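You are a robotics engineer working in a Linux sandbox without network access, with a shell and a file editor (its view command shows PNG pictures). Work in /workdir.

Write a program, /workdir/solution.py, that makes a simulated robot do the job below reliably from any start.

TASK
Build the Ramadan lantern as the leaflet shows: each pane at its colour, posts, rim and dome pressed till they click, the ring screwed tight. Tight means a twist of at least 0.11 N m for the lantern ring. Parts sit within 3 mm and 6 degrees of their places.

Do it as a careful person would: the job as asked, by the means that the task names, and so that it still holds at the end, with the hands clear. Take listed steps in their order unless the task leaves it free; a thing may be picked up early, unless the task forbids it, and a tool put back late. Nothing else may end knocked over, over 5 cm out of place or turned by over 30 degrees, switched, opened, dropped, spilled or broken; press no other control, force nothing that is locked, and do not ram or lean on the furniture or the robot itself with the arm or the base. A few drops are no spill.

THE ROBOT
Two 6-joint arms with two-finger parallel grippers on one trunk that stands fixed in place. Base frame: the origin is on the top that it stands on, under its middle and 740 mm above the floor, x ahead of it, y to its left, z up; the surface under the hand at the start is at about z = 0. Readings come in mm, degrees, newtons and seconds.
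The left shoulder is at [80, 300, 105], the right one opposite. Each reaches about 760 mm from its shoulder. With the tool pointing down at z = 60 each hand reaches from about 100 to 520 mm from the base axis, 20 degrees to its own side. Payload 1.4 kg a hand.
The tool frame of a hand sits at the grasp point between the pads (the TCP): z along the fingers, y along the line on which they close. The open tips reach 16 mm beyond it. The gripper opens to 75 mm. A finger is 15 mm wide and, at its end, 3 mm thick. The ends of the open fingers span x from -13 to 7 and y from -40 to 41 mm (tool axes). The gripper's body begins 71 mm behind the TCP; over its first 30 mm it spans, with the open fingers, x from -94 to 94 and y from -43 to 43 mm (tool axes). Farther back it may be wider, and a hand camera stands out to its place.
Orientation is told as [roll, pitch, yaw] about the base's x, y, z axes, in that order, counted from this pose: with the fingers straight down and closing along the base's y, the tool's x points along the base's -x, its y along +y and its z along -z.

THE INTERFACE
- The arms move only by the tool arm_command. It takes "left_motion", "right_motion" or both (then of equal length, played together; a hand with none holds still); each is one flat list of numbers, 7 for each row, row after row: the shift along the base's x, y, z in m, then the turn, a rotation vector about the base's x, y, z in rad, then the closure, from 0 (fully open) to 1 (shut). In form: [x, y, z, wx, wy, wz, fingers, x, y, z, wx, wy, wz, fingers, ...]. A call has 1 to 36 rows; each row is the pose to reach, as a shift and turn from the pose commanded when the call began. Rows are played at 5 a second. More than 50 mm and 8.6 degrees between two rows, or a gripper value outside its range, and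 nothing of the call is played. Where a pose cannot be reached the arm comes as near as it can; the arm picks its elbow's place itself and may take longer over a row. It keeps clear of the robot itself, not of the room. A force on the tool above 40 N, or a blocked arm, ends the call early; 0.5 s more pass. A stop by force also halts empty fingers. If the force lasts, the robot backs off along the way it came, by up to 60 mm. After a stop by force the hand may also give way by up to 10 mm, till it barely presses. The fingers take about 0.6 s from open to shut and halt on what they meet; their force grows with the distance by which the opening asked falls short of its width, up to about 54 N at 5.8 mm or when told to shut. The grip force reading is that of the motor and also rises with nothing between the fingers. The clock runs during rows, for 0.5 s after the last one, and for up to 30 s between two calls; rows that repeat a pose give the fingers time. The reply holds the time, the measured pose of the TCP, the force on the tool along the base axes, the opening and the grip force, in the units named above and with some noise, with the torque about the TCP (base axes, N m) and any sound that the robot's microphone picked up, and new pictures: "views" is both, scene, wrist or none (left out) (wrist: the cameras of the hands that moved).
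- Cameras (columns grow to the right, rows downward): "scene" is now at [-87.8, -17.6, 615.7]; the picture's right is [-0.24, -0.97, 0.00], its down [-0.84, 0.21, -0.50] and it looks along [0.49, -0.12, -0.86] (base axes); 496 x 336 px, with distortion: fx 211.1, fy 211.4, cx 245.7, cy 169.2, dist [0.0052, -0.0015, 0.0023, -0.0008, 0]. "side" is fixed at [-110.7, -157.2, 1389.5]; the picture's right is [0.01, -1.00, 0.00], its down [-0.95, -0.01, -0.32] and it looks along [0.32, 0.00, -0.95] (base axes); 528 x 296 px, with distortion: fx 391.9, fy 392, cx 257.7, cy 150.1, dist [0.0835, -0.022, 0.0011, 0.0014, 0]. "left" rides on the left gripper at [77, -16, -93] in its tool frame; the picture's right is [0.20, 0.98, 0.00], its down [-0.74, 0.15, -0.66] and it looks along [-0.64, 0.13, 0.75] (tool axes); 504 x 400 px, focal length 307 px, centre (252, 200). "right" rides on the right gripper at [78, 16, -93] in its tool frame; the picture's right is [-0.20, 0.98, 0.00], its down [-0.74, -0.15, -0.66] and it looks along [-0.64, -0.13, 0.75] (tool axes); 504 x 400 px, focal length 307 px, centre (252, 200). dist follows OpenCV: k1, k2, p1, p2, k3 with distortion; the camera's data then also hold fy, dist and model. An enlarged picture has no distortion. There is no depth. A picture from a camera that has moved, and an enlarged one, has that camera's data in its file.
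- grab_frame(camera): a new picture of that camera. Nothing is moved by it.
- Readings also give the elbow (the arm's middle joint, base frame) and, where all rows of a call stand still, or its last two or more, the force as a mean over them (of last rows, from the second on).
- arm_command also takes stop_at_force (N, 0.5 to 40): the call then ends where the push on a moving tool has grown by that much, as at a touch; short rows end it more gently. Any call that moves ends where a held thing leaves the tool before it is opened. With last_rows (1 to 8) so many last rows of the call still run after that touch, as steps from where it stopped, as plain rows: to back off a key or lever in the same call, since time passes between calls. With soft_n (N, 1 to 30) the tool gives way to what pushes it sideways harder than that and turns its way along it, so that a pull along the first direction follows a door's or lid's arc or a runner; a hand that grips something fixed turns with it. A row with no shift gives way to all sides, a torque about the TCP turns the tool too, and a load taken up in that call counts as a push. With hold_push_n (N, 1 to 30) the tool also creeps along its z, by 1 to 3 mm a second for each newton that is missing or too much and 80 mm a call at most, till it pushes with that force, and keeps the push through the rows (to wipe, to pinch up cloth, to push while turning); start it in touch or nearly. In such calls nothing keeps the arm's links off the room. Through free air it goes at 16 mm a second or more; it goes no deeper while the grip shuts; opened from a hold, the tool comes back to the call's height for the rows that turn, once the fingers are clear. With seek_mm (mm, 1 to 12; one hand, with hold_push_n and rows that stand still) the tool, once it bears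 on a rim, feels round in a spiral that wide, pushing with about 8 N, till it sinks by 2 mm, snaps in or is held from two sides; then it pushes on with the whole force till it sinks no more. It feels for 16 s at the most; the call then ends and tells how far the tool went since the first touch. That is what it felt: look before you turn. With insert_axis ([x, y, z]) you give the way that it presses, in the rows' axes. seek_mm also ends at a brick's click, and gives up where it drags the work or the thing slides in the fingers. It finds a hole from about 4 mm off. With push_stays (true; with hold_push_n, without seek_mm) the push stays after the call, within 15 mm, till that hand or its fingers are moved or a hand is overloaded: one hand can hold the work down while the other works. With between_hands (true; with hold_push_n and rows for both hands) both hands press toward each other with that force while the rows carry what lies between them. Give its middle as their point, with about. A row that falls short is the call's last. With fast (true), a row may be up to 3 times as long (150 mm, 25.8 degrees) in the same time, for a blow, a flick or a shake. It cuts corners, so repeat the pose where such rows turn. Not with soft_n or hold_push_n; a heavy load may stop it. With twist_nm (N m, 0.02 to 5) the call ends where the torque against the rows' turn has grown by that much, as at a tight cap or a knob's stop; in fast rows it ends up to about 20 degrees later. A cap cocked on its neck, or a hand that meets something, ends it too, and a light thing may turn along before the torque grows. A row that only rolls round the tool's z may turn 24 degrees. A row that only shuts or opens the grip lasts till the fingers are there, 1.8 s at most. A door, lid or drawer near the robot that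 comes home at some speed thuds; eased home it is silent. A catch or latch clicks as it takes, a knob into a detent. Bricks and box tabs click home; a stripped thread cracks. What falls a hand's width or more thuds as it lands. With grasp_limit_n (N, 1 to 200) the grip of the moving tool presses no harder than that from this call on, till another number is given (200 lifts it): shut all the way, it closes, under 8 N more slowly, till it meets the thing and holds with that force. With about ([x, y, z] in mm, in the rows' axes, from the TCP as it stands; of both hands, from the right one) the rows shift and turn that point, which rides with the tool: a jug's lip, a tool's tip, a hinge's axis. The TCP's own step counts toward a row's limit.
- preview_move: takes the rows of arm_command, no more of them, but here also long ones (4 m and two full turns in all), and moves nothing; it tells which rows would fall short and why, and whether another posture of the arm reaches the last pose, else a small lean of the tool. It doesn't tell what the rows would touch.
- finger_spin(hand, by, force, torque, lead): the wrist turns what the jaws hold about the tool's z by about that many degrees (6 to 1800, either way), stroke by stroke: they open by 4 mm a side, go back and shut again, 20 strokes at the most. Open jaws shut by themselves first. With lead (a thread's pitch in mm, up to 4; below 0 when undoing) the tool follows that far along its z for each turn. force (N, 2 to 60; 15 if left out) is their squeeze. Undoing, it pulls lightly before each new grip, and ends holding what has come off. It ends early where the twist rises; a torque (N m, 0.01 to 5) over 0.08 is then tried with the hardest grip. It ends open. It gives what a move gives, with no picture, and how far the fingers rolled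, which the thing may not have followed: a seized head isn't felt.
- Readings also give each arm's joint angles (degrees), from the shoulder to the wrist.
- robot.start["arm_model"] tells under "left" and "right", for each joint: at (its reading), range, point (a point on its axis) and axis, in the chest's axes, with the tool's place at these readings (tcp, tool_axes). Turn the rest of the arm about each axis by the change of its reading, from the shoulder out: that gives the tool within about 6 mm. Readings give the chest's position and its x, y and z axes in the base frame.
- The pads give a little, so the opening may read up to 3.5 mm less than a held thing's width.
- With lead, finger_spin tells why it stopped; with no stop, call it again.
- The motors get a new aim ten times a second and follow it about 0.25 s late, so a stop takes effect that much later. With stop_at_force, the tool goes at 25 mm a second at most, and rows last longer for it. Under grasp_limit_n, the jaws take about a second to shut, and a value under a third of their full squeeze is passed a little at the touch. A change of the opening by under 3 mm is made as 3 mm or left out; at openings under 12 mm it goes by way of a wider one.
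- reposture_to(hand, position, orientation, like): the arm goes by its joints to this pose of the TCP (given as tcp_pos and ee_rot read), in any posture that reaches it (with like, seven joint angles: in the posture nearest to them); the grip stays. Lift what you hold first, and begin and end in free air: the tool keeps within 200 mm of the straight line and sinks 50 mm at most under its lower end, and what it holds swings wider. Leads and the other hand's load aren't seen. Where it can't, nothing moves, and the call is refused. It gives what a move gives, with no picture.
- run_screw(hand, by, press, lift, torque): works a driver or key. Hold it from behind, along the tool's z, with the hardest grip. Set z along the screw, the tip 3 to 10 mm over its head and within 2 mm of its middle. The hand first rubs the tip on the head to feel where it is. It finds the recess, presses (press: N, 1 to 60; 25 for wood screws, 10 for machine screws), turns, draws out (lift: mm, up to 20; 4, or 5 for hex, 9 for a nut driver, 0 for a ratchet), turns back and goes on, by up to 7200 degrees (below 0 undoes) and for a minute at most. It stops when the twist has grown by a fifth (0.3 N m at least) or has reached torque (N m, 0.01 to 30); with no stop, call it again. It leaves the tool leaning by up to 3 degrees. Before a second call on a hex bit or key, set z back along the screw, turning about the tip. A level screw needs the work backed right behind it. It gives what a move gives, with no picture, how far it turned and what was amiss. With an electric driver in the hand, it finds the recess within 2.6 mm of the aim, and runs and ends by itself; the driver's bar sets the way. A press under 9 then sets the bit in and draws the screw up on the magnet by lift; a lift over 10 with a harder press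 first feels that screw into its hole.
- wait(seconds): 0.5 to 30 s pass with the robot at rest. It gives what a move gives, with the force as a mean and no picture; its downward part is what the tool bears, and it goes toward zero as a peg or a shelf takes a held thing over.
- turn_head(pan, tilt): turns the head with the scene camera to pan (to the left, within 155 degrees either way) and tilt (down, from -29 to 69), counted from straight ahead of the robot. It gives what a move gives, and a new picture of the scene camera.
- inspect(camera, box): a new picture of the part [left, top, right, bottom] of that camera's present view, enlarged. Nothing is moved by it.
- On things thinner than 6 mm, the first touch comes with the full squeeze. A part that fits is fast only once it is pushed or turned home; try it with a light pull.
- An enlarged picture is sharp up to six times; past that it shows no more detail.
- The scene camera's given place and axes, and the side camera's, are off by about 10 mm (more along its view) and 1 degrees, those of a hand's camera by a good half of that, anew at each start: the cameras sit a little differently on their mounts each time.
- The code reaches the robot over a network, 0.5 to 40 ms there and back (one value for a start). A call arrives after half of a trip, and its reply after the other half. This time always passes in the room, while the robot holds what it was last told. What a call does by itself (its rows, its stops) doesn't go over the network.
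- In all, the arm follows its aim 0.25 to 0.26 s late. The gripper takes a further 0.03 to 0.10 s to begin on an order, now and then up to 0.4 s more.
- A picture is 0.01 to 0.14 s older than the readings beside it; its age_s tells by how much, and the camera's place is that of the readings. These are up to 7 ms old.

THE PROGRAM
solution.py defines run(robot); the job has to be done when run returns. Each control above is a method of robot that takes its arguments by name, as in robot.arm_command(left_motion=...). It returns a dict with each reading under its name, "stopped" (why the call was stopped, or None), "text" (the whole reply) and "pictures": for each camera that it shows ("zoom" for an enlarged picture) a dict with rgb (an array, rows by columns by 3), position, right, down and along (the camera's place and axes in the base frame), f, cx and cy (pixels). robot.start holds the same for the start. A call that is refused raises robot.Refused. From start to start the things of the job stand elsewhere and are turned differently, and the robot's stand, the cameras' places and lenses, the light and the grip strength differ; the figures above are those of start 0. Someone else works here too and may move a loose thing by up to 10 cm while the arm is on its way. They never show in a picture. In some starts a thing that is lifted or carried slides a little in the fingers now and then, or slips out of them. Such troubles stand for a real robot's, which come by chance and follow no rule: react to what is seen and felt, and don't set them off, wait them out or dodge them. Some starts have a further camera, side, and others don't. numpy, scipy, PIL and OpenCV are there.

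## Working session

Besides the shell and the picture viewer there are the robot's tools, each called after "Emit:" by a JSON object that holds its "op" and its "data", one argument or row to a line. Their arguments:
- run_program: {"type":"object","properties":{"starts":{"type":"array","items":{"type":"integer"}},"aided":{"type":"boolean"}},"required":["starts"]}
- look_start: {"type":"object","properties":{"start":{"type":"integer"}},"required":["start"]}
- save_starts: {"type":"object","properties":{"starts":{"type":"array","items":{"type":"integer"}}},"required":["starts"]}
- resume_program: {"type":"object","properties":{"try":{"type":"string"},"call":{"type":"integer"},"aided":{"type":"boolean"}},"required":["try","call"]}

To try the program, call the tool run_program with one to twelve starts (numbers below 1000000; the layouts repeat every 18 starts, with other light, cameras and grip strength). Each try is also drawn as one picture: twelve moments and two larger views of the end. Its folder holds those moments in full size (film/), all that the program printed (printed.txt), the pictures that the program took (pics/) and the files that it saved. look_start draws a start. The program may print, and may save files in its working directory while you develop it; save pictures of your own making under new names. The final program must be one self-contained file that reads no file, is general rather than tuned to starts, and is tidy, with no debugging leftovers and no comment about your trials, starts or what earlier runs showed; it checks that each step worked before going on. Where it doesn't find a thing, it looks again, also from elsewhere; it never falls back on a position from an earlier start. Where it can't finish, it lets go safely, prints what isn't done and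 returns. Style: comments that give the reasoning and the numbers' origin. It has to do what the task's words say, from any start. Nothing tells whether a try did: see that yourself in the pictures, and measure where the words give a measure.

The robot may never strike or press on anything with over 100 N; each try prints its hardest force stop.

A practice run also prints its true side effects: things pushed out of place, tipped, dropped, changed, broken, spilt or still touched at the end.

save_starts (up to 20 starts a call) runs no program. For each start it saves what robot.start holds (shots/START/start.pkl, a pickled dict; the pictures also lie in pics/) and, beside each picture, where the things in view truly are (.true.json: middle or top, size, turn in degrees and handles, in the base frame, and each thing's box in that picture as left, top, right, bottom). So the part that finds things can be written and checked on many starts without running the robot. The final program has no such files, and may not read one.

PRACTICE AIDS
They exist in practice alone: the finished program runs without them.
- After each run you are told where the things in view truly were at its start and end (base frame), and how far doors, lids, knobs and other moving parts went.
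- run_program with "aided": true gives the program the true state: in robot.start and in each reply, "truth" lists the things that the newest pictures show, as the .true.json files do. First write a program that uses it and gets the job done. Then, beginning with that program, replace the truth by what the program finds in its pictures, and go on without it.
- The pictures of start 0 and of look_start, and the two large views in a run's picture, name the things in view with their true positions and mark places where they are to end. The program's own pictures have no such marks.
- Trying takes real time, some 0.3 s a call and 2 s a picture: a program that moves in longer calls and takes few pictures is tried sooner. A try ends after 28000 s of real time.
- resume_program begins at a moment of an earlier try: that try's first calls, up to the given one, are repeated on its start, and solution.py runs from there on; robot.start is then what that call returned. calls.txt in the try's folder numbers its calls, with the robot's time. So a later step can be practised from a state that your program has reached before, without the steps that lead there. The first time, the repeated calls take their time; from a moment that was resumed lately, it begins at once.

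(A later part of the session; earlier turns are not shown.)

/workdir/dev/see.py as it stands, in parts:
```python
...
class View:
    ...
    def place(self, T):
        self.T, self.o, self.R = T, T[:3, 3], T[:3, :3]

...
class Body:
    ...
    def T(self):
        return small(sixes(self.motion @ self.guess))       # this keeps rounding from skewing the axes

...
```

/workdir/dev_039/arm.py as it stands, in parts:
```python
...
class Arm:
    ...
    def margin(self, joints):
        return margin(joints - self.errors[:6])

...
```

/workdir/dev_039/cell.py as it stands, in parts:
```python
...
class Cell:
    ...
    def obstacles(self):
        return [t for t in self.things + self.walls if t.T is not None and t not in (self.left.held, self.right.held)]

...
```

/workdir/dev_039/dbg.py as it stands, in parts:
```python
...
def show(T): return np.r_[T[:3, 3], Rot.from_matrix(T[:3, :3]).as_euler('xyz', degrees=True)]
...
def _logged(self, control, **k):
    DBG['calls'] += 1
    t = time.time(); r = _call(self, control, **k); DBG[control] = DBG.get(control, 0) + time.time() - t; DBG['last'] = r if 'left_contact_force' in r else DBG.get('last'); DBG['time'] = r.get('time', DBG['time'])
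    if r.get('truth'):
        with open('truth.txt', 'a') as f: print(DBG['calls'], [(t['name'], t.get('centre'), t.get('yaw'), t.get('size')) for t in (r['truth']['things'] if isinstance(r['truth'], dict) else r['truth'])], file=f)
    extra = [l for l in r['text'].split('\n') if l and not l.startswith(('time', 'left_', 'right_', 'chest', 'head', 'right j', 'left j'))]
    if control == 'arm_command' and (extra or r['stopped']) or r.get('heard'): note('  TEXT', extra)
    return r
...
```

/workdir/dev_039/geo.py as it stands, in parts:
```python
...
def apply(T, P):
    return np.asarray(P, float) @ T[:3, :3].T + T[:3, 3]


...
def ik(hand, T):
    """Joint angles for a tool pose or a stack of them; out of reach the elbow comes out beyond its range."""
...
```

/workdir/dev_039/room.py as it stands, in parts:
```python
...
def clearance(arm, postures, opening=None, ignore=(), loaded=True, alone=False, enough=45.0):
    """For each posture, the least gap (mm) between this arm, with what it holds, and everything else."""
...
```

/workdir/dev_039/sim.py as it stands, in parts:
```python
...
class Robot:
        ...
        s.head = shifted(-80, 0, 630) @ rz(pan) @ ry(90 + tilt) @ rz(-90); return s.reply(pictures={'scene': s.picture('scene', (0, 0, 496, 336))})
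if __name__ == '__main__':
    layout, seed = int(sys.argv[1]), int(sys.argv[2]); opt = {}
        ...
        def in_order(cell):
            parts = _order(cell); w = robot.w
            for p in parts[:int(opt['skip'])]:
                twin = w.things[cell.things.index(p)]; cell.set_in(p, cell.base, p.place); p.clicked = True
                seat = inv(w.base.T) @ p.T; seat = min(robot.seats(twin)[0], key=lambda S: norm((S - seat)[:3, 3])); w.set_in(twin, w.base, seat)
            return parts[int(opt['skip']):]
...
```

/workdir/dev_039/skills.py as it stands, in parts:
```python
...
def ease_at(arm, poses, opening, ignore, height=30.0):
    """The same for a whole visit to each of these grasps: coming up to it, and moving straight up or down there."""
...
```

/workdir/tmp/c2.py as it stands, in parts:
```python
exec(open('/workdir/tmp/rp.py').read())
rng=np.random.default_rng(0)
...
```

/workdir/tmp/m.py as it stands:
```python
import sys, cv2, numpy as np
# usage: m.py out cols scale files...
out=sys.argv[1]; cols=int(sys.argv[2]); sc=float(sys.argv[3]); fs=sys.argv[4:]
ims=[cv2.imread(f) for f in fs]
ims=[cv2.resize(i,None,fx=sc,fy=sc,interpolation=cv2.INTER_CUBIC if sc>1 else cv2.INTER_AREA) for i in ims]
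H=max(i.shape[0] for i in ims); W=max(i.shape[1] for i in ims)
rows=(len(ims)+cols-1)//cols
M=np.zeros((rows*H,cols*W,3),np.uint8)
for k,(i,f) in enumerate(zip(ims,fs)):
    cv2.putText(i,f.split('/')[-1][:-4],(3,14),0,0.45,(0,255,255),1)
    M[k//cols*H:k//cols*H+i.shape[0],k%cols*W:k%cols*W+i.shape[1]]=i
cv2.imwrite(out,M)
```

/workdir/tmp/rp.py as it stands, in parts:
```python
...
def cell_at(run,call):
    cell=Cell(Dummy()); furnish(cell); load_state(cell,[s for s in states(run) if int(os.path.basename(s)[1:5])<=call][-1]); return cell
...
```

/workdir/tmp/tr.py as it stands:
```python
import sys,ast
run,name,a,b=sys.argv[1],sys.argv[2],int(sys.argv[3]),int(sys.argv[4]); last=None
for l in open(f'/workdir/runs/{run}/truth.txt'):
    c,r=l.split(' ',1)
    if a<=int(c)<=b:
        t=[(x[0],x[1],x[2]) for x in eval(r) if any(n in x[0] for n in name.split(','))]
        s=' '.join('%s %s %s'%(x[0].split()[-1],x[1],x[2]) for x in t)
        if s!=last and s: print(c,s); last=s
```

```bash
cd /workdir; sed -i "s/'right j', 'left j'))\]/'right j', 'left j', 'stops so', 'hardest press'))]/" dev/dbg.py; for s in 40 46 43 53; do echo "== $s"; grep -v "^c[0-9]*    #" runs/039_start$s/log.txt | awk '/set_part rim 0/{f=1} /set_part dome 0/{f=0} f' | grep -E " (peck|press|rub|LEFT) |snap" | grep -v "hardest press.*\]$" | cut -c1-140 | head -7; done; python3 tmp/tr.py 039_start37 rim,base 750 765;  grep -h "LEFT post" runs/039_start{37,40,46,36}/log.txt | cut -c1-90
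```

```text
== 40
c899 peck [0 0.] 3.16 [0 -1.2 -3.1 -0.4 -0.2 0.] [-0.8 -2.1 -0.5] 
c900 press 10 False [-0.7 -2.6 1.5 -0.9 -0.3 -0.1] [0.4 -1.8 10.7] 2.30 
c901 press 17 False [-1.1 -3 0.8 -1.2 -0.7 -0.2] [-0.8 -0.8 15.6] 2.30 
c902 press 24 False [-3.8 -2.9 -0.8 -1.3 -0.5 -0.3] [-0.8 -1.2 22.] 2.30 
c903 press 31 False [-3.9 -3 -2.5 -1.3 -0.6 -0.5] [-0.1 -2.5 27.8] 2.30 
c912 peck [0 0.] 1.76 [-0.5 0.01 -1.78 -0.21 -0.48 0.07] [0.1 -2 0.5] 
c913 rub 1.60 3.40 [-0.9 -0.9 -3.2 -0.7 -0.6 -0.1] [-0.5 1.1 -2.3] 
== 46
c705   TEXT ['hardest press of base, trunk or arm so far: 37 N', 'stops so far: 1'] 
c707   TEXT ['hardest press of base, trunk or arm so far: 37 N', 'stops so far: 1'] 
c709   TEXT ['hardest press of base, trunk or arm so far: 37 N', 'stops so far: 1'] 
c711   TEXT ['hardest press of base, trunk or arm so far: 37 N', 'stops so far: 1'] 
c712   TEXT ['hardest press of base, trunk or arm so far: 37 N', 'stops so far: 1'] 
c713   TEXT ['hardest press of base, trunk or arm so far: 37 N', 'stops so far: 1'] 
c714   TEXT ['hardest press of base, trunk or arm so far: 37 N', 'stops so far: 1'] 
== 43
c647 peck [0 0.] 6.70 [0.1 0.9 -5.9 -0.1 0.2 -0.2] [-0.3 0.3 -0.5] 
c648 press 10 False [2.2 1.1 1.7 -0.6 -0.1 -0.2] [-0.1 -1.3 13.1] 2.20 
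c649   TEXT ['heard: snap, snap', 'stops so far: 1'] 
c649 press 17 True [3.5 0.9 1.6 -0.9 -0.4 -0.3] [-1.3 -0.1 17.7] 2.20 
c654 LEFT rim [-0.15 0.28 -0.19 -0.2 -0.11 -0.46] 0.88 338 
== 53
c789 peck [0 0.] 2.72 [-0.4 -0.2 -3.3 -0 -0.1 -0.] [1.2 2.4 0.3] 
c790 press 10 False [0.55 -0.84 2 -0.23 -0.95 0.32] [0.4 0.9 11.5] 2.00 
c791   TEXT ['heard: snap', 'stops so far: 1'] 
c791 press 17 True [1.7 -1.1 2.7 -0.3 -1.8 0.5] [-0.1 -0.7 16.2] 2.00 
c797 LEFT rim [0.07 0.11 1.07 0 0.07 0.23] 0.82 409 
750 base [217.0, 17.0, 19.0] 60.0 rim [219.0, 18.0, 136.0] -121.0
753 base [217.0, 17.0, 19.0] 60.0 rim [218.0, 17.0, 137.0] -121.0
756 base [217.0, 17.0, 19.0] 60.0 rim [217.0, 16.0, 138.0] -121.0
757 base [217.0, 17.0, 19.0] 60.0 rim [217.0, 17.0, 131.0] -121.0
758 base [217.0, 17.0, 19.0] 60.0 rim [217.0, 17.0, 129.0] -121.0
762 base [217.0, 17.0, 19.0] 60.0 rim [217.0, 17.0, 130.0] -121.0
763 base [217.0, 17.0, 19.0] 60.0 rim [217.0, 17.0, 132.0] -121.0
764 base [217.0, 17.0, 19.0] 60.0 rim [218.0, 15.0, 141.0] -120.0
c548 LEFT post [0.5 0.04 -0.02 0.12 -0.25 -0.45] 0.82 76 
c587 LEFT post [0.24 0.6 0.47 0.18 -0.37 -0.42] 0.91 91 
c623 LEFT post [-0.1 0.5 0.1 0.4 0.2 -2.9] 0.90 124 
c667 LEFT post [0.14 -0.05 -0.29 0.01 0.17 0.22] 0.89 67 
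c698 LEFT post [-0.33 -0.44 -0.55 -0.24 0.57 -1.76] 0.90 84 
c730 LEFT post [-0.9 -0.1 0 0 0.8 4.] 0.74 79 
c696 LEFT post [-0.79 0.11 -1.2 0.2 1.02 0.54] 0.97 84 
c729 LEFT post [0.47 -0.02 -0.64 -0.15 0.21 -1.69] 0.95 132 
c762 LEFT post [0.59 -0.54 -0.18 -0.19 -0.22 0.91] 0.70 100 
c793 LEFT post [0.44 -0.3 -1.63 -0.2 1 -0.23] 0.79 70 
c836 LEFT post [-0.08 -0.27 -0.09 -0.04 -0.4 0.28] 0.86 65 
c873 LEFT post [-0.31 -0.32 1.2 -0.08 -0.54 0.42] 0.72 66 
c508 LEFT post [-0.44 -0.07 0.35 -0.16 0.37 0.39] 0.84 75 
c560 LEFT post [-0.09 0.25 -0.38 0.26 0.2 0.06] 0.67 79 
c604 LEFT post [1.45 -1.13 0.16 -0.37 -0.91 -0.9] 0.78 76 
c634 LEFT post [-0.4 0.44 0.1 0.21 0.17 -0.5] 0.86 71 
c668 LEFT post [-0.46 -0.45 -0.31 -0.12 0.13 0.78] 0.81 78 
c699 LEFT post [0.04 -0.39 0.41 -0.14 -0.25 -1.21] 0.77 88 
c720 LEFT post [-1.3 1 2 0.2 1.1 -3.] 0.84 113 
c769 LEFT post [-1.23 -0.64 0.16 -0.2 0.69 -0.14] 0.92 97 
c827 LEFT post [-1.37 0.85 0.08 0.58 1.13 1.22] 0.74 105 
c868 LEFT post [0.27 -0.92 -0.53 -0.55 -0.05 -0.08] 0.90 54 
c907 LEFT post [-1.2 -0.66 -1.73 -0.39 1.65 0.93] 0.91 78 
c941 LEFT post [-1.75 -1.3 -1 -0.59 1.03 -0.06] 0.86 92 
```

```bash
cd /workdir; python3 tmp/tr.py 039_start37 post 700 765 | tail -2;  python3 tmp/tr.py 039_start37 pane 700 765 | tail -1; python3 tmp/tr.py 039_start40 post,rim,base 880 910 | tail -2; python3 tmp/tr.py 039_start46 post,rim,base 700 735 | tail -2; python3 tmp/tr.py 039_start36 post,rim,base 950 990 | tail -2; ls runs/039_start37/film; grep -n "rim" runs/039_start37/printed.txt | head -5
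```

```text
725 post [245.0, 66.0, 79.0] -90.0 post [189.0, 67.0, 79.0] -131.0 post [161.0, 18.0, 79.0] -31.0 post [189.0, -31.0, 79.0] -60.0 post [245.0, -31.0, 79.0] -74.0 post [273.0, 17.0, 79.0] -31.0
726 post [245.0, 66.0, 79.0] -90.0 post [189.0, 66.0, 79.0] -132.0 post [161.0, 18.0, 79.0] -31.0 post [189.0, -31.0, 79.0] -60.0 post [245.0, -31.0, 79.0] -74.0 post [273.0, 17.0, 79.0] -31.0
762 pane [175.0, 42.0, 67.0] -121.0 pane [175.0, -7.0, 67.0] -61.0 pane [218.0, 69.0, 67.0] 0.0 pane [258.0, -7.0, 67.0] -120.0 pane [259.0, 41.0, 67.0] -60.0 pane [216.0, -28.0, 67.0] 0.0
906 base [215.0, 17.0, 19.0] 120.0 post [271.0, 18.0, 79.0] -134.0 post [243.0, -31.0, 79.0] -73.0 post [187.0, -31.0, 79.0] -61.0 post [159.0, 17.0, 79.0] -32.0 post [187.0, 66.0, 79.0] -74.0 post [243.0, 66.0, 79.0] 79.0 rim [217.0, 17.0, 141.0] 120.0
910 base [215.0, 17.0, 19.0] 120.0 post [271.0, 18.0, 79.0] -134.0 post [243.0, -31.0, 79.0] -73.0 post [187.0, -31.0, 79.0] -61.0 post [159.0, 17.0, 79.0] -32.0 post [187.0, 66.0, 79.0] -74.0 post [243.0, 66.0, 79.0] 79.0 rim [216.0, 19.0, 137.0] 120.0
734 base [195.0, -9.0, 19.0] 173.0 post [228.0, 36.0, 79.0] -82.0 post [172.0, 43.0, 79.0] -116.0 post [139.0, -2.0, 79.0] -157.0 post [161.0, -54.0, 79.0] -54.0 post [217.0, -60.0, 79.0] -94.0 post [250.0, -15.0, 79.0] -125.0 rim [196.0, -10.0, 142.0] 113.0
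735 base [195.0, -9.0, 19.0] 173.0 post [228.0, 36.0, 79.0] -82.0 post [172.0, 43.0, 79.0] -116.0 post [139.0, -2.0, 79.0] -157.0 post [161.0, -54.0, 79.0] -54.0 post [217.0, -60.0, 79.0] -94.0 post [250.0, -15.0, 79.0] -125.0 rim [195.0, -8.0, 132.0] 114.0
985 base [206.0, 20.0, 19.0] -61.0 post [236.0, 68.0, 79.0] -122.0 post [180.0, 70.0, 79.0] -61.0 post [150.0, 22.0, 79.0] 1.0 post [177.0, -27.0, 79.0] 14.0 post [233.0, -29.0, 79.0] -53.0 post [262.0, 19.0, 79.0] -30.0 rim [206.0, 20.0, 129.0] -2.0
986 base [206.0, 20.0, 19.0] -61.0 post [236.0, 68.0, 79.0] -122.0 post [180.0, 70.0, 79.0] -61.0 post [150.0, 22.0, 79.0] 1.0 post [177.0, -27.0, 79.0] 14.0 post [233.0, -29.0, 79.0] -53.0 post [262.0, 19.0, 79.0] -30.0 rim [206.0, 20.0, 128.0] -2.0
00_0s.png
01_42s.png
02_86s.png
03_153s.png
04_231s.png
05_327s.png
06_454s.png
07_623s.png
08_811s.png
09_1001s.png
10_1172s.png
11_1362s.png
7:rim: the rim finds no way into its place
8:rim: the rim finds no way into its place
9:rim: the rim finds no way into its place
10:rim: the right arm fell short: stopped in row 4 (right hand): the arm was blocked; the commanded pose is now the measured one
11:rim: the right arm fell short: stopped in row 4 (right hand): the force on the tool passed its limit at 40 N (the readings are from after the stop); the commanded pose is now the measured one
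```

```bash
cd /workdir; for r in runs/039_start{36,37,40,43,46,53}; do echo "== $r"; awk '/=====/{cur=$4} /heard/{match($0,/heard: [a-z, ]*/); printf "%s:%s(%s) ", cur, $1, substr($0,RSTART+7,RLENGTH-7)}' $r/log.txt; echo; done; grep -l "heard" runs/0[0-3][0-8]*/log.txt | tail -12;  for r in $(ls -d runs/03[0-8]*); do grep -H -B1 -A1 "heard" $r/log.txt 2>/dev/null | cut -c6-150; done | tail -30
```

```text
== runs/039_start36
post:c715(snap) post:c763(snap) post:c821(snap) post:c862(snap) post:c902(snap) post:c935(snap) rim:c986(snap) dome:c1021(snap) 
== runs/039_start37
post:c543(snap) post:c581(snap) post:c617(snap) post:c662(snap) post:c693(snap) post:c725(snap) 
== runs/039_start40
post:c691(snap) post:c724(snap) post:c756(snap) post:c788(snap) post:c830(snap) post:c867(snap) 
== runs/039_start43
post:c432(snap) post:c467(snap) post:c502(snap) post:c536(snap) post:c571(snap) post:c616(snap) post:c617(pop) rim:c649(snap, snap) dome:c682(snap) 
== runs/039_start46
post:c503(snap) post:c555(snap) post:c598(snap) post:c629(snap) post:c662(snap) post:c694(snap) 
== runs/039_start53
post:c566(snap) post:c598(snap) post:c630(snap) post:c685(snap) post:c724(snap) post:c757(snap) rim:c791(snap) dome:c822(snap) 
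runs/026_start12/log.txt
runs/027_start12/log.txt
runs/028_start12/log.txt
runs/030_start12/log.txt
030_start12/log.txt-c600 peck [2.2 0. ] 3.57 [ 0.41 -1.26 -3.73 -0.12 0.28 -0.23] [0.7, -0.6, 1.1] 
030_start12/log.txt:c601   TEXT None ['heard: snap'] ['stopped', 'text', 'time', 'heard', 'truth', 'pictures'] 
030_start12/log.txt-c601 press 12 snap [ 0.84 -0.1 1.87 0.04 -0.03 -0.19] [0.7, 0.1, 12.8] 2.90 

030_start12/log.txt-c633 press 10  [ 1.29 -0.54 2.34 -0.04 -0.6 -0.06] [0.5, 0.6, 11.3] 2.30 
030_start12/log.txt:c634   TEXT None ['heard: snap'] ['stopped', 'text', 'time', 'heard', 'truth', 'pictures'] 
030_start12/log.txt-c634 press 15 snap [ 1.54 -0.8 1.94 -0.12 -1. -0.07] [0.1, -0.5, 15.3] 2.30 

030_start12/log.txt-c664 press 20  [ 0.13 -0.1 0.52 -0.74 -1.69 0.22] [1.7, -0.3, 20.0] 22.90 
030_start12/log.txt:c665   TEXT None ['heard: snap'] ['stopped', 'text', 'time', 'heard', 'truth', 'pictures'] 
030_start12/log.txt-c665 press 25 snap [ 1.03 -1. -1.08 -1.01 -1.67 0.07] [2.1, 0.8, 23.8] 22.90 
```

```bash
cd /workdir; for s in 37 40 46; do grep -h "=====\|LEFT" runs/039_start$s/log.txt | awk '/set_part rim 0/{print; exit}' ; done; grep -E "^c(75[0-9]|76[0-5]) .*#" runs/039_start37/log.txt | cut -c1-40 | tail -12
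```

```text
c730 ===== set_part rim 0 962.60 
c873 ===== set_part rim 0 1101.30 
c699 ===== set_part rim 0 952.00 
c752    #360@751
c752    #361@752
c755    #362@754
c755    #363@755
```

```bash
cd /workdir; python3 tmp/tr.py 039_start37 candle 100 1100 | tail -3; for s in 40 46; do python3 tmp/tr.py 039_start$s candle 100 1100 | tail -1; done; python3 tmp/tr.py 039_start40 rim,base 895 935; python3 tmp/tr.py 039_start46 rim,base 724 750;  grep -E "^c7[2-4][0-9] (peck|press|rub)" runs/039_start46/log.txt | cut -c1-120; for s in 43 53; do python3 tmp/tr.py 039_start$s rim,base 640 800 | tail -4; done
```

```text
879 candle [217.0, 18.0, 45.0] 17.0
1002 candle [217.0, 18.0, 45.0] 18.0
1025 candle [218.0, 18.0, 45.0] 18.0
428 candle [320.0, 326.0, 29.0] -157.0
100 candle [515.0, 198.0, 29.0] 5.0
895 base [215.0, 17.0, 19.0] 120.0 rim [216.0, 19.0, 138.0] 120.0
898 base [215.0, 17.0, 19.0] 120.0 rim [216.0, 18.0, 138.0] 120.0
899 base [215.0, 17.0, 19.0] 120.0 rim [216.0, 18.0, 132.0] 120.0
900 base [215.0, 17.0, 19.0] 120.0 rim [215.0, 18.0, 129.0] 120.0
904 base [215.0, 17.0, 19.0] 120.0 rim [215.0, 18.0, 130.0] 120.0
905 base [215.0, 17.0, 19.0] 120.0 rim [215.0, 18.0, 132.0] 120.0
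906 base [215.0, 17.0, 19.0] 120.0 rim [217.0, 17.0, 141.0] 120.0
910 base [215.0, 17.0, 19.0] 120.0 rim [216.0, 19.0, 137.0] 120.0
911 base [215.0, 17.0, 19.0] 120.0 rim [215.0, 18.0, 137.0] 120.0
912 base [215.0, 17.0, 19.0] 120.0 rim [216.0, 18.0, 134.0] 120.0
913 base [215.0, 17.0, 19.0] 120.0 rim [215.0, 18.0, 132.0] 120.0
914 base [215.0, 17.0, 19.0] 120.0 rim [215.0, 18.0, 129.0] 120.0
917 base [215.0, 18.0, 19.0] 120.0 rim [215.0, 18.0, 129.0] 120.0
918 base [215.0, 18.0, 19.0] 120.0 rim [215.0, 18.0, 130.0] 120.0
919 base [215.0, 18.0, 19.0] 120.0 rim [215.0, 18.0, 134.0] 120.0
920 base [215.0, 18.0, 19.0] 120.0 rim [220.0, 21.0, 141.0] 120.0
924 base [215.0, 18.0, 19.0] 120.0 rim [217.0, 20.0, 136.0] 120.0
925 base [215.0, 18.0, 19.0] 120.0 rim [216.0, 20.0, 137.0] 120.0
929 base [215.0, 18.0, 19.0] 120.0 rim [220.0, 21.0, 140.0] 120.0
930 base [215.0, 18.0, 19.0] 120.0 rim [216.0, 19.0, 137.0] 120.0
931 base [215.0, 18.0, 19.0] 120.0 rim [217.0, 19.0, 137.0] 121.0
932 base [215.0, 18.0, 19.0] 120.0 rim [217.0, 20.0, 137.0] 121.0
933 base [215.0, 18.0, 19.0] 120.0 rim [218.0, 19.0, 137.0] 121.0
934 base [215.0, 18.0, 19.0] 120.0 rim [217.0, 19.0, 141.0] 121.0
935 base [215.0, 18.0, 19.0] 120.0 rim [214.0, 18.0, 138.0] 120.0
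724 base [195.0, -9.0, 19.0] 173.0 rim [194.0, -9.0, 129.0] 114.0
728 base [195.0, -9.0, 19.0] 173.0 rim [194.0, -9.0, 130.0] 114.0
729 base [195.0, -9.0, 19.0] 173.0 rim [194.0, -9.0, 134.0] 114.0
730 base [195.0, -9.0, 19.0] 173.0 rim [194.0, -11.0, 139.0] 113.0
733 base [195.0, -9.0, 19.0] 173.0 rim [195.0, -8.0, 136.0] 114.0
734 base [195.0, -9.0, 19.0] 173.0 rim [196.0, -10.0, 142.0] 113.0
735 base [195.0, -9.0, 19.0] 173.0 rim [195.0, -8.0, 132.0] 114.0
736 base [195.0, -9.0, 19.0] 173.0 rim [194.0, -9.0, 129.0] 114.0
740 base [195.0, -9.0, 19.0] 173.0 rim [194.0, -9.0, 130.0] 114.0
741 base [195.0, -9.0, 19.0] 173.0 rim [192.0, -8.0, 138.0] 114.0
742 base [195.0, -9.0, 19.0] 173.0 rim [197.0, -7.0, 140.0] 114.0
745 base [195.0, -9.0, 19.0] 173.0 rim [197.0, -6.0, 137.0] 113.0
746 base [195.0, -9.0, 19.0] 173.0 rim [198.0, -9.0, 141.0] 114.0
747 base [195.0, -9.0, 19.0] 173.0 rim [195.0, -6.0, 137.0] 113.0
748 base [195.0, -9.0, 19.0] 173.0 rim [196.0, -8.0, 136.0] 113.0
749 base [195.0, -9.0, 19.0] 173.0 rim [195.0, -9.0, 131.0] 113.0
750 base [195.0, -9.0, 19.0] 173.0 rim [194.0, -8.0, 129.0] 113.0
c723 peck [0 0.] 5.32 [-0.1 -1.3 -4.3 0 0.1 0.2] [0.5 -1.3 -0.8] 
c724 press 10 False [-1.18 -1.83 -1.84 0.03 0.14 0.2] [1.5 -0.1 9.] 2.20 
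c725 press 17 False [-1.5 -3.3 -3.2 -0.1 0.1 0.3] [0.7 0.5 15.4] 2.40 
c726 press 24 False [-3.9 -3.7 -5.6 -0.1 0.6 0.3] [1.3 -0.1 21.7] 2.40 
c727 press 31 False [-5.1 -4.7 -7.6 -0.2 0.9 0.3] [0.7 0 28.8] 2.40 
c735 peck [0 0.] 4.87 [-0.8 -0.4 -4 -0.1 0 0.] [-0.1 -0.8 0.2] 
c736 press 10 False [-1.7 -1.58 -0.6 -0.25 0.18 0.07] [1.1 -1.5 10.4] 2.20 
c737 press 17 False [-2.1 -2.5 -1.9 -0.4 -0 0.1] [0.8 -1.1 15.6] 2.20 
c738 press 24 False [-5 -3.7 -4.6 -0.5 0.4 0.1] [0.8 -1.4 22.7] 2.20 
c739 press 31 False [-5.5 -4.5 -7.9 -0.7 0.4 -0.1] [1.3 -0.8 26.7] 2.20 
c747 peck [2.5 0.] 0.49 [-2.2 1.1 0.2 0.1 -0.3 -0.3] [0.5 -2 2.3] 
c748 rub 1.60 0.31 [-0.77 0.57 1.35 -0.2 -0.65 -0.2] [0.5 0.1 0.1] 
c749 rub 3.20 3.64 [-1.2 -0.4 -3.7 -0.7 -0.2 -0.3] [-0.1 1.2 -2.5] 
646 base [183.0, -9.0, 19.0] -7.0 rim [182.0, -10.0, 142.0] -127.0
647 base [183.0, -9.0, 19.0] -7.0 rim [182.0, -9.0, 130.0] -127.0
648 base [183.0, -9.0, 19.0] -7.0 rim [182.0, -9.0, 129.0] -127.0
649 base [183.0, -9.0, 19.0] -7.0 rim [183.0, -9.0, 128.0] -127.0
788 base [227.0, 31.0, 19.0] -120.0 rim [227.0, 33.0, 141.0] 0.0
789 base [227.0, 31.0, 19.0] -120.0 rim [227.0, 31.0, 133.0] 0.0
790 base [227.0, 31.0, 19.0] -120.0 rim [227.0, 31.0, 129.0] 0.0
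791 base [227.0, 31.0, 19.0] -120.0 rim [227.0, 31.0, 128.0] 0.0
```

```bash
cd /workdir; grep -v "^c[0-9]*    #" runs/039_start43/log.txt | grep -v "TEXT \['stops" | awk '/^c57[7-9]|^c5[89][0-9]|^c6[01][0-9]|^c62[0-2]/' | grep -v "see scene\|  far \| lantern \[" | cut -c1-150 | head -60
```

```text
c577 held 0 [0.18 0.87 0.28] [-0.33 0.26 -0.03] 0.76 59 rel [-28.2 -48.5 30.5 -0.1 0.2 -120.6] 
c577 LEFT post [-0.33 -0.16 0.06 -0.15 0.19 -0.62] 0.76 59 
c577 ===== set_part post 0 865.50 
c582 grasp post -inf 
c582 ===== pull post rack 0 865.50 
c582 pull 28 0 -inf 
c582 pull 28 -25 -inf 
c582 pull 28 25 11.23 
c582 pull 28 45 19.15 
c582 pull 36 0 -inf 
c582 pull 36 25 13.81 
c582 pull 36 45 21.77 
c582 TROUBLE post rack no hand can drag the post rack slide:1875 < pull_rack:1926 < guarded:2343 
c582 ===== pull post rack 1 865.50 
c584 see right post rack [455.8 -65.1 0.4 -0.2 -0.5 -0.3] [-1.06 0.92 0.56 0.07 -0.23 0.01] 0.97 249 #276@584
c584 pull 28 0 21.56 
c584 pull 28 -25 22.95 
c584 pull 28 25 16.03 
c584 pull 28 -45 22.98 
c584 pull 36 -25 22.18 
c584 pull 36 -45 22.21 
c584 TROUBLE post rack no hand can drag the post rack slide:1875 < pull_rack:1926 < guarded:2343 
c584 TROUBLE post no success with the post rack in 2 tries persist:1818 < persist:2349 < make_room:1937 < fetch:1989 < set_post:2017 < set_part:2240 <
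c584 ===== set_part post 1 869.90 
c586 see right post rack [455 -65.4 -0.2 -0.3 -0.6 -0.2] [-0.76 -0.33 -0.6 -0.06 -0.12 0.04] 0.97 248 #277@586
c588 see right post [455.9 -166.6 2.6 -0.3 -0.8 -0.2] [1.3 -1.1 -2.8 0 -0.1 -0.] 0.96 74 #278@588
c593 grasp post 17.21 right [-6.7 0 107.6 180 35 180.] [27.7 22.9 82 62.8 -33.8 -69.3] 
c595 see right post [452.2 -165.9 4 -1.3 -1.2 -45.2] [-3.1 -2.2 1.5 -1.7 -0.5 0.] 1.00 115 #284@595
c597 see right post [451.4 -166.6 3.1 -1.6 -2 -45.2] [-0.04 -1 -0.96 -0.3 -0.79 -0.01] 0.99 137 #285@597
c600 at grasp [-2.2 0.9 -2.3 -0.1 -0.1 0.1] 
c601 closed 2.60 58.50 
c602 lifted 2.90 
c603 watch 1 25 [-0.01 -0.92 -0.39] 1.83 1.00 
c606 held 0 [-3.9 -0.2 3.5] [-1.8 2.9 1.3] 0.99 177 rel [41.7 -64.8 43.4 3 3.5 -117.8] 
c610 held 0 [0.02 0.08 -0.11] [0.06 0.87 -0.09] 0.99 118 rel [27.2 -48 41.9 -0.1 0.8 -120.1] 
c612 hover 1.62 [1.12 -1.21 0.42 -0.14 -0.14 0.06] 
c613 peck [0 0.] 1.76 [0.2 1 -2.4 0.2 -0.2 0.1] [1.1 0.7 1.] 
c614 rub 1.60 3.70 [-0.1 -0 -3.7 0.1 -0 0.] [0.6 0.8 0.2] 
c615 press 12 False [-0.67 -0.49 1.42 0.13 -0.03 0.25] [-1.1 1.5 13.9] 2.90 
c616   TEXT ['heard: snap', 'stops so far: 1'] 
c616 press 24 True [-0.8 -1.2 -4 -0.2 0.4 0.4] [1.4 5.1 21.6] 2.90 
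c617   TEXT ['heard: pop', 'stops so far: 1'] 
c622 held 0 [0.5 0.2 4.] [0 -0.4 5.] 0.82 111 rel [28 -48.2 32.3 -0.2 -0.4 -115.] 
c622 LEFT post [-0.5 -0.5 1.9 -0.2 -0.4 5.] 0.82 111 
c622 ===== set_part rim 0 917.70 
```

```bash
cd /workdir; for s in 36 37 39 40 43 46 49 51 53; do echo "== $s"; grep -v "^c[0-9]*    #" runs/039_start$s/log.txt | awk '/set_part post/{f=1} /set_part rim/{f=0} f' | awk '/at grasp/{g=$0; sub(/.*at grasp/,"",g)} /closed/{w=$3; n=0} / held /{ if(n==0){h=$0; sub(/rel.*/,"",h); print g, w, h}; n++}' | cut -c1-140 | head -7; done
```

```text
== 36
 [3 1.7 -0 -0.2 0.6 -0.1]  3.00 c708 held 0 [-1.75 0.14 1.22] [0.1 2 -0.] 0.94 123 
 [0.6 -0.28 1.49 -0.04 0.06 0.06]  2.50 c755 held 0 [-2.2 -0.1 0.8] [0.16 1.59 -0.08] 0.93 132 
 [2.7 -0.4 -0.6 0.3 0.5 -0.3]  3.00 c788 held 0 [-2.2 0.2 0.9] [0.47 -0.48 -0.28] 0.91 130 
 [1.76 0.39 -1.48 -0.29 0.74 0.18]  2.80 c847 held 0 [-0.72 0.09 0.77] [-0.07 0.53 0.03] 0.90 126 
 [1.95 -0.81 0.33 0.25 0.46 -0.34]  2.80 c887 held 0 [-2.4 0.1 1.5] [1.36 0.53 -0.79] 0.90 104 
 [0.91 -1.59 0.08 0.31 0.45 -0.32]  3.00 c927 held 0 [-0.01 0.07 1.17] [0.34 0.55 -0.14] 0.92 144 
== 37
 [2.2 -0.5 2.8 0.2 0.8 0.2]  3.00 c535 held 0 [-1.2 0.16 0.4] [0.08 1.03 -0.08] 0.86 108 
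 [1.8 -0.5 2.5 -0 0.4 0.]  3.00 c568 held 0 [-2.8 0.4 0.] [0.25 1.33 -0.1] 0.93 130 
 [2.5 -0.5 1 -0 0.9 0.]  2.80 c606 held 0 [0.28 0.31 0.8] [-0 -0.37 0.02] 0.90 113 
 [1.95 -0.01 0.46 -0.07 0.83 0.19]  2.80 c642 held 0 [0.22 0.15 1.61] [0.17 0.54 -0.03] 0.92 109 
 [3.6 0.4 3.3 -0.2 1 0.3]  2.80 c686 held 0 [-1.73 0.14 0.41] [-0.08 0.4 0.] 0.86 101 
 [2.6 -0.6 0.3 -0.1 0.8 0.]  2.80 c718 held 0 [-0.82 0.11 0.22] [-0.01 1.15 -0.] 0.95 108 
== 39
 [-0.52 0.12 0.53 0 -0.08 -0.02]  3.00 c370 held 0 [-0.22 -0.1 1.48] [0.1 -4.4 -0.] 0.92 121 
 [2.4 0.6 1.6 0 0.4 -0.3]  3.00 c404 held 0 [-0.03 -0.37 -0.98] [-0.1 2.1 0.1] 0.92 165 
 [3.8 -1.9 -0.2 -0 0.7 0.1]  3.00 c439 held 0 [-0.4 -0.39 1.04] [-0.44 -1.83 0.13] 0.57 123 
== 40
 [4.3 -1.3 1.5 0.4 1.4 0.2]  2.70 c684 held 0 [-0.87 0.01 -1.63] [0.77 0.34 -0.41] 1.00 139 
 [4.1 -0.5 3 0.5 1.2 0.2]  3.00 c714 held 0 [-0.33 0.35 -1.75] [0.38 -0.4 -0.17] 0.98 134 
 [0.55 1.37 -0.94 0 0.28 0.15]  2.70 c750 held 0 [-0.72 0.36 1.72] [-0.14 0.64 -0.07] 0.89 152 
 [3.1 -0.6 2.4 0.2 1.1 0.]  3.00 c781 held 0 [-2 -0 1.9] [0.16 0.03 -0.07] 0.87 100 
 [-2.4 -0.6 -3 -0.1 -0.2 0.2]  2.70 c812 held 0 [-2.9 0 3.9] [0.09 1.41 -0.04] 0.85 134 
 [0.24 0.31 1.35 0.07 -0.26 -0.04]  3.00 c855 held 0 [0.09 -0.1 1.1] [0 -0.34 0.] 0.75 91 
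== 43
 [2.8 0.2 1.3 0 0.5 0.2]  2.60 c425 held 0 [-2.4 -0.1 2.] [0.43 0.75 -0.24] 0.98 129 
 [2.8 0.5 0.2 -0 0.9 0.3]  2.90 c459 held 0 [-1.15 0.03 0.85] [-0.2 2.4 0.1] 0.84 172 
 [3.6 0 2 -0 0.6 -0.1]  2.90 c494 held 0 [-1.17 -0.22 -1.19] [0.25 0.7 -0.09] 0.86 150 
 [1.83 1.18 0.43 -0.06 0.37 0.26]  2.90 c529 held 0 [-0.89 0.12 0.87] [-0 2.4 -0.] 0.91 156 
 [4.1 0.7 1.2 -0.1 0.9 -0.]  2.90 c563 held 0 [-2 -0.3 -0.] [0.13 0.39 -0.07] 0.60 68 
 [-2.2 0.9 -2.3 -0.1 -0.1 0.1]  2.60 c606 held 0 [-3.9 -0.2 3.5] [-1.8 2.9 1.3] 0.99 177 
== 46
 [2.5 0.9 1.4 -0.2 0.7 -0.3]  2.90 c496 held 0 [-1.06 0.12 1.39] [0.05 0.66 -0.05] 0.96 109 
 [0.27 -0.3 1.18 0.22 0.19 0.12]  2.70 c526 held 0 [-1.69 0.18 0.89] [-0.03 0.39 0.01] 0.27 30 
 [-1.9 0.5 -4.2 -0.1 0.2 0.2]  3.10 c581 held 0 [-5.3 -0.2 3.7] [0.1 3.9 -0.1] 0.82 162 
 [1.65 -0.13 1.1 0.12 0.36 0.01]  2.90 c622 held 0 [-0.11 -0.17 1.53] [-0.1 2 0.1] 0.89 96 
 [-0 -0.73 0.65 0.28 0.25 -0.15]  2.90 c654 held 0 [-0.12 -0.33 0.85] [0.2 2.6 -0.] 0.76 111 
 [-3.5 1 1.6 -0.3 -0.3 -0.1]  2.70 c687 held 0 [0.41 0.03 -0.43] [0.04 -0.15 -0.02] 0.91 88 
== 49
 [2.1 3.9 0.6 -0.4 0.7 -0.3]  2.70 c673 held 0 [0.41 -0.25 0.63] [0.13 1.74 -0.06] 0.98 83 
 [-1.32 -1.72 1.59 0.09 -0.02 0.3]  2.70 c733 held 0 [0.25 -0.54 1.75] [1.05 -0.61 -0.53] 0.83 109 
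 [2.9 1.3 0.3 -0.4 0.6 0.3]  2.70 c818 held 0 [-0.61 -0.04 0.67] [0.05 1.8 -0.21] 0.89 161 
 [2.9 0.4 -0.9 -0.2 0.6 -0.3]  3.00 c853 held 0 [-1.6 -0.42 1.31] [0.21 1.75 -0.16] 0.89 132 
 [1.2 3.7 1.3 -0.5 0.6 0.1]  2.70 c889 held 0 [-0.75 -0.01 0.99] [-0.07 -0.41 -0.11] 0.84 124 
 [2.3 -0.4 0.1 0.2 0.5 -0.2]  2.70 c923 held 0 [2.5 -0.5 -0.8] [0.11 -1.55 0.14] 0.85 114 
== 51
 [2.6 0.1 -0.2 0.1 0.8 -0.1]  2.70 c406 held 0 [-2.4 0.2 1.5] [0.57 0.73 -0.3] 0.83 104 
 [2.5 1.6 0 -0.1 0.5 -0.1]  2.90 c439 held 0 [-2.5 -0.3 2.3] [-0.4 3.5 0.2] 0.91 182 
 [2.5 -0.8 0 0.2 0.4 0.3]  2.70 c487 held 0 [-1.64 0.15 0.19] [0.2 2.2 -0.1] 0.86 142 
== 53
 [3.9 -0.3 0.1 0 0.7 0.1]  2.80 c558 held 0 [-1.7 0.27 1.21] [0.04 1.58 0.03] 0.92 122 
 [2.3 -0.4 0.4 0 0.6 0.1]  2.90 c591 held 0 [-2.2 0.1 1.] [0.1 1.98 0.] 0.94 159 
 [1.77 0.49 -0.17 -0.05 0.29 0.08]  2.80 c624 held 0 [-2.4 0.3 1.9] [-0.5 3.7 0.2] 0.87 170 
 [2.2 0.7 0.9 -0.2 0.4 -0.]  2.90 c657 held 0 [-0.86 0.12 -0.32] [-0.28 0.36 0.12] 0.89 129 
 [1.88 -0.1 -0.94 -0.01 0.32 -0.04]  3.00 c711 held 0 [-2.8 0.1 2.4] [0.1 3 0.] 0.94 169 
 [2.9 0.6 -0.5 -0.2 0.7 -0.1]  2.90 c749 held 0 [-1.38 0.22 1.44] [0.2 2.2 -0.] 0.80 152 
```

```bash
cd /workdir; grep -E "^c(43[0-9]|44[0-9]|45[0-5]) " runs/039_start39/log.txt | cut -c1-150 | grep -v "far \|lantern \[" | head -40; python3 tmp/tr.py 039_start39 post 425 452 | sed 's/post \[45[0-9].0, [0-9.]*, 54.0\] [-0-9.]*//g' | cut -c1-200
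```

```text
c431 at grasp [3.8 -1.9 -0.2 -0 0.7 0.1] 
c432 closed 3.00 55.50 
c433 lifted 3.00 
c435 watch 4 40 [0.22 0.85 -0.48] 1.49 1.00 
c439 held 0 [-0.4 -0.39 1.04] [-0.44 -1.83 0.13] 0.57 123 rel [39 -58.8 41.2 1.3 -1.4 30.1] 
c439    #216@437
c439    #217@438
c439    #218@439
c443 held 0 [0.67 -0.02 0.05] [-0.01 -0.76 0.01] 0.43 78 rel [29.8 -49.2 41.2 -0.5 -0.9 29.4] 
c443    #219@441
c443    #220@442
c443    #221@443
c445 hover 1.69 [0.53 -0.08 1.01 -0.08 -0.1 -0.14] 
c446 peck [0 0.] 3.97 [0.8 -1.2 -4 -0.2 -0.1 0.2] [1.3 -1.3 0.8] 
c447 press 12 False [1.13 -1.65 0.91 -0.23 -0.07 0.47] [1 -1.3 13.2] 3.00 
c448 press 24 False [0.03 -0.26 -1.75 0.03 0.01 0.71] [1.4 -0.1 21.] 3.00 
c454 held 0 [0.01 -0.01 -0.19] [-0.18 -0.65 0.06] 0.45 62 rel [29.9 -47.6 38.4 0.2 -0.3 30.] 
c454    #222@452
c454    #223@453
c454    #224@454
425 post [260.0, -22.0, 79.0] -136.0 post [288.0, 26.0, 79.0] -163.0 post [447.0, 160.0, 54.0] -88.0 post [448.0, 120.0, 54.0] -87.0  
431 post [260.0, -22.0, 79.0] -136.0 post [288.0, 26.0, 79.0] -163.0 post [447.0, 160.0, 54.0] -88.0 post [448.0, 120.0, 54.0] -87.0  
432 post [260.0, -22.0, 79.0] -136.0 post [288.0, 26.0, 79.0] -163.0 post [447.0, 160.0, 54.0] -88.0 post [448.0, 120.0, 54.0] -87.0  
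433 post [260.0, -22.0, 79.0] -136.0 post [288.0, 26.0, 79.0] -163.0 post [447.0, 160.0, 54.0] -87.0 post [449.0, 120.0, 54.0] -87.0  post [456.0, 41.0, 82.0] -86.0
435 post [260.0, -22.0, 79.0] -136.0 post [288.0, 26.0, 79.0] -163.0 post [447.0, 160.0, 54.0] -87.0 post [449.0, 120.0, 54.0] -87.0  post [196.0, -35.0, 90.0] -87.0
440 post [260.0, -22.0, 79.0] -136.0 post [288.0, 26.0, 79.0] -163.0 post [447.0, 160.0, 54.0] -87.0 post [449.0, 120.0, 54.0] -87.0  post [201.0, -21.0, 90.0] -87.0
444 post [260.0, -22.0, 79.0] -136.0 post [288.0, 26.0, 79.0] -163.0 post [447.0, 160.0, 54.0] -87.0 post [449.0, 120.0, 54.0] -87.0  post [201.0, -21.0, 91.0] -86.0
445 post [260.0, -22.0, 79.0] -136.0 post [288.0, 26.0, 79.0] -163.0 post [447.0, 160.0, 54.0] -87.0 post [449.0, 120.0, 54.0] -87.0  post [202.0, -22.0, 90.0] -86.0
446 post [260.0, -22.0, 79.0] -136.0 post [288.0, 26.0, 79.0] -163.0 post [447.0, 160.0, 54.0] -87.0 post [449.0, 120.0, 54.0] -87.0  post [201.0, -22.0, 81.0] -85.0
447 post [260.0, -22.0, 79.0] -136.0 post [288.0, 26.0, 79.0] -163.0 post [447.0, 160.0, 54.0] -87.0 post [449.0, 120.0, 54.0] -87.0  post [201.0, -22.0, 79.0] -84.0
448 post [260.0, -22.0, 79.0] -136.0 post [288.0, 26.0, 79.0] -163.0 post [447.0, 160.0, 54.0] -87.0 post [449.0, 120.0, 54.0] -87.0  post [201.0, -22.0, 79.0] -82.0
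449 post [260.0, -22.0, 79.0] -136.0 post [288.0, 26.0, 79.0] -163.0 post [447.0, 160.0, 54.0] -87.0 post [449.0, 120.0, 54.0] -87.0  post [201.0, -23.0, 79.0] -81.0
450 post [260.0, -22.0, 79.0] -136.0 post [288.0, 26.0, 79.0] -163.0 post [447.0, 160.0, 54.0] -87.0 post [449.0, 120.0, 54.0] -87.0  post [201.0, -23.0, 87.0] -81.0
451 post [260.0, -22.0, 79.0] -136.0 post [288.0, 26.0, 79.0] -163.0 post [447.0, 160.0, 54.0] -87.0 post [449.0, 120.0, 54.0] -87.0  post [200.0, -21.0, 88.0] -83.0
```

```bash
cd /workdir/runs; grep -E "^c(404|42[0-9]) .*#" 039_start39/log.txt | cut -c1-100 | head; python3 ../tmp/m.py ../tmp/a.png 3 0.85 039_start39/v21[6-8].jpg 039_start39/v22[2-4].jpg
```

```text
c404    #200@402
c404    #201@403
c404    #202@404
c420 see scene rim [228.4 262.7 0.6 0.2 -0.2 96.3] [-0.17 0.26 0.64 0.16 -0.17 0.02] 0.83 210 #210@4
c421 see scene dome [175.1 -159.4 -1.6 0 0.4 -30.7] [0.5 0.03 -1.56 0.04 0.44 0.09] 0.74 217 #211@42
c422 see scene crown [361.5 -245.1 0 0 0 -28.4] [0 0 0 0 0 -0.] 0.00 0 #212@422
c423 see scene ring [275.4 -299.3 13.7 -101.8 -0 -138.7] [0.23 -0.28 -0.7 0.16 -0.06 -0.06] 0.43 111
c425 see left post [456.6 49.1 2.4 0.2 0.1 -28.7] [0.5 -0.7 -2.3 0.1 0 0.] 1.00 95 #214@425
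c427 see left post [456.5 49 2.1 0.2 -0.4 -28.7] [-0.06 -0.25 -0.33 0.07 -0.51 0.] 1.00 105 #215@427
```

View /workdir/tmp/a.png

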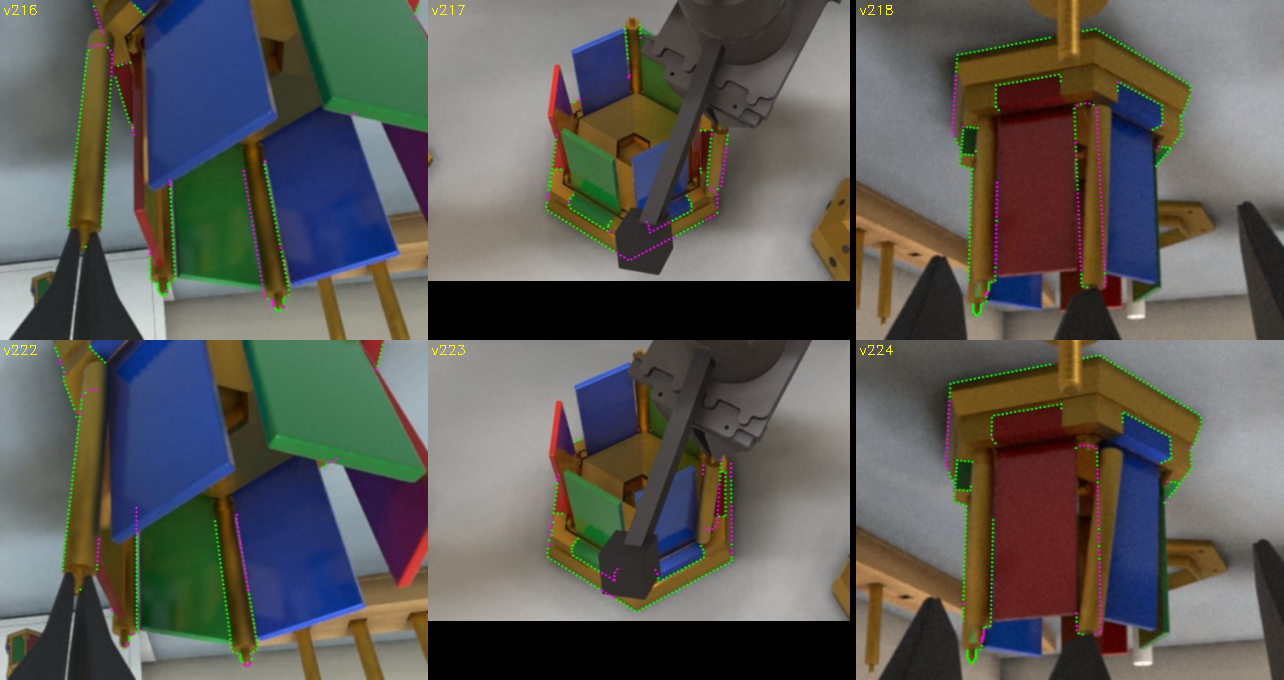

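```bash
cd /workdir; cat > tmp/g1.py <<'EOF'
exec(open('/workdir/tmp/rp.py').read())
def why(arm,q,opening,ignore):
    out={}
    for t in arm.cell.obstacles():
        if t not in ignore:
            out[t.name]=min(out.get(t.name,99),clearance(arm,q,opening,[o for o in arm.cell.obstacles() if o is not t],loaded=False,alone=True)[0])
    out['self/floor']=clearance(arm,q,opening,arm.cell.obstacles(),loaded=False,alone=True)[0]
    return [(k,round(v,1)) for k,v in sorted(out.items(),key=lambda kv:kv[1])[:3]]
def report(run,call,name):
    cell=cell_at(run,call); part=[p for p in in_order(cell) if name in p.name and p.holder is not cell.base][0]
    print('==',run,part.name,show(part.T),'base',show(cell.base.T),'place',apply(cell.base.T,part.place[:3,3]),[ (w.name,w.T[:2,3].round()) for w in cell.walls])
    for arm in cell.arms.values():
      for hold in [part.hold]+part.spare:
        P=((part.T@part.alike)[:,None]@hold.poses)
        take=ease_at(arm,P,hold.opening,[part]); g=ease_at(arm,(cell.base.T@part.place@part.alike)[:,None]@hold.poses,hold.opening,[part],15)
        print(arm.hand,'take',take.max(0).round(0),'goal',g.max(0).round(0))
        q=ik(arm.hand,P.reshape(-1,4,4)); m=arm.margin(q)
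        if (m>2).any():
            c=clearance(arm,q[m>2],hold.opening,[part],loaded=False,alone=True); k=np.argmax(c); print('    best room',c[k].round(1),q[m>2][k].round(),why(arm,q[m>2][k],hold.opening,[part]))
        else: print('    margin',m.max())
if __name__=='__main__':
    report('039_start43',580,'post'); report('039_start49',690,'post'); report('039_start36',580,'red pane'); report('039_start43',860,'ring')
EOF
python3 tmp/g1.py
```

```text
== 039_start43 post [ 456.33 -166.02    5.38   -0.28   -0.29   -0.27] base [188.12 -11.     1.17   0.     0.03 173.97] place [165.19  40.53  31.55] [('stand', array([ 432., -411.])), ('wall', array([558.,   0.])), ('wall', array([  0., 428.])), ('wall', array([   0., -706.]))]
left take [-inf -inf -inf -inf -inf -inf] goal [17. 17. 18. 18. 17. 16.]
    margin -5.342652750114571
right take [-inf -inf -inf -inf -inf -inf] goal [17. 17. 17. 18. 18. 19.]
    best room 4.9 [21. 34. 62. 80.  9. 69.] [('leaflet', np.float64(4.9)), ('stand', np.float64(5.9)), ('wall', np.float64(13.4))]
== 039_start49 post [ 444.23 -101.1     2.51    0.45   -0.12   -3.28] base [186.81  -0.36  -0.17  -0.13   0.21 -65.59] place [154.1  -46.3   30.24] [('stand', array([ 382., -353.])), ('wall', array([506.,   0.])), ('wall', array([  0., 480.])), ('wall', array([   0., -654.]))]
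left take [-inf -inf -inf -inf -inf -inf] goal [17. 17. 18. 18. 18. 19.]
    best room -14.1 [-42.  49.  41.  61. -19. -31.] [('leaflet', np.float64(-14.1)), ('stand', np.float64(-13.1)), ('wall', np.float64(-0.8))]
right take [-inf -inf -inf -inf -inf -inf] goal [17. 17. 17. 18. 18. 19.]
    best room -9.5 [ 32.  15.  95.  41. -19. -31.] [('leaflet', np.float64(-9.5)), ('stand', np.float64(-9.5)), ('wall', np.float64(12.0))]
== 039_start36 red pane [495.64 261.41   3.37   0.56   0.41  -7.73] base [212.85  18.23   1.21   0.05   0.44  57.64] place [256.24  41.02  17.16] [('stand', array([ 428., -413.])), ('wall', array([556.,   0.])), ('wall', array([  0., 426.])), ('wall', array([   0., -702.]))]
left take [-inf -inf -inf -inf  17.  25.  26.] goal [ 26.  26.  26.  26.  26.  26. -inf]
    best room 16.1 [ -5.   4. 118.   8.  -2.  -2.] [('green pane', np.float64(16.1)), ('red pane', np.float64(16.1)), ('wall', np.float64(27.6))]
right take [-inf -inf -inf -inf -inf -inf -inf] goal [17. 20. 24. 24. 24. 24. 20.]
    margin -5.450947390084405
== 039_start43 ring [ 152.42 -356.85   13.33 -102.      0.    -92.92] base [188.87 -10.46   2.07  -0.57  -0.04 173.63] place [188.8  -12.61 216.95] [('stand', array([ 432., -411.])), ('wall', array([558.,   0.])), ('wall', array([  0., 428.])), ('wall', array([   0., -706.]))]
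left take [-inf -inf -inf -inf -inf] goal [-inf -inf -inf -inf -inf]
    margin -5.342652750114571
left take [-inf -inf -inf -inf -inf -inf -inf -inf] goal [-inf -inf -inf -inf -inf -inf -inf -inf]
    margin -5.342652750114571
right take [-inf -inf -inf -inf -inf] goal [16. 15. 15. 15. 15.]
    best room -14.8 [-15.  14. 129.  69.  -7.  11.] [('mast', np.float64(-14.8)), ('base', np.float64(-14.8)), ('candle', np.float64(-14.8))]
right take [-inf -inf -inf -inf -inf -inf -inf -inf] goal [ 15.   8. -inf -inf -inf -inf -inf -inf]
    best room -34.8 [-18.  -5. 138.  61.  -4.  15.] [('mast', np.float64(-34.8)), ('base', np.float64(-34.8)), ('candle', np.float64(-34.8))]
```

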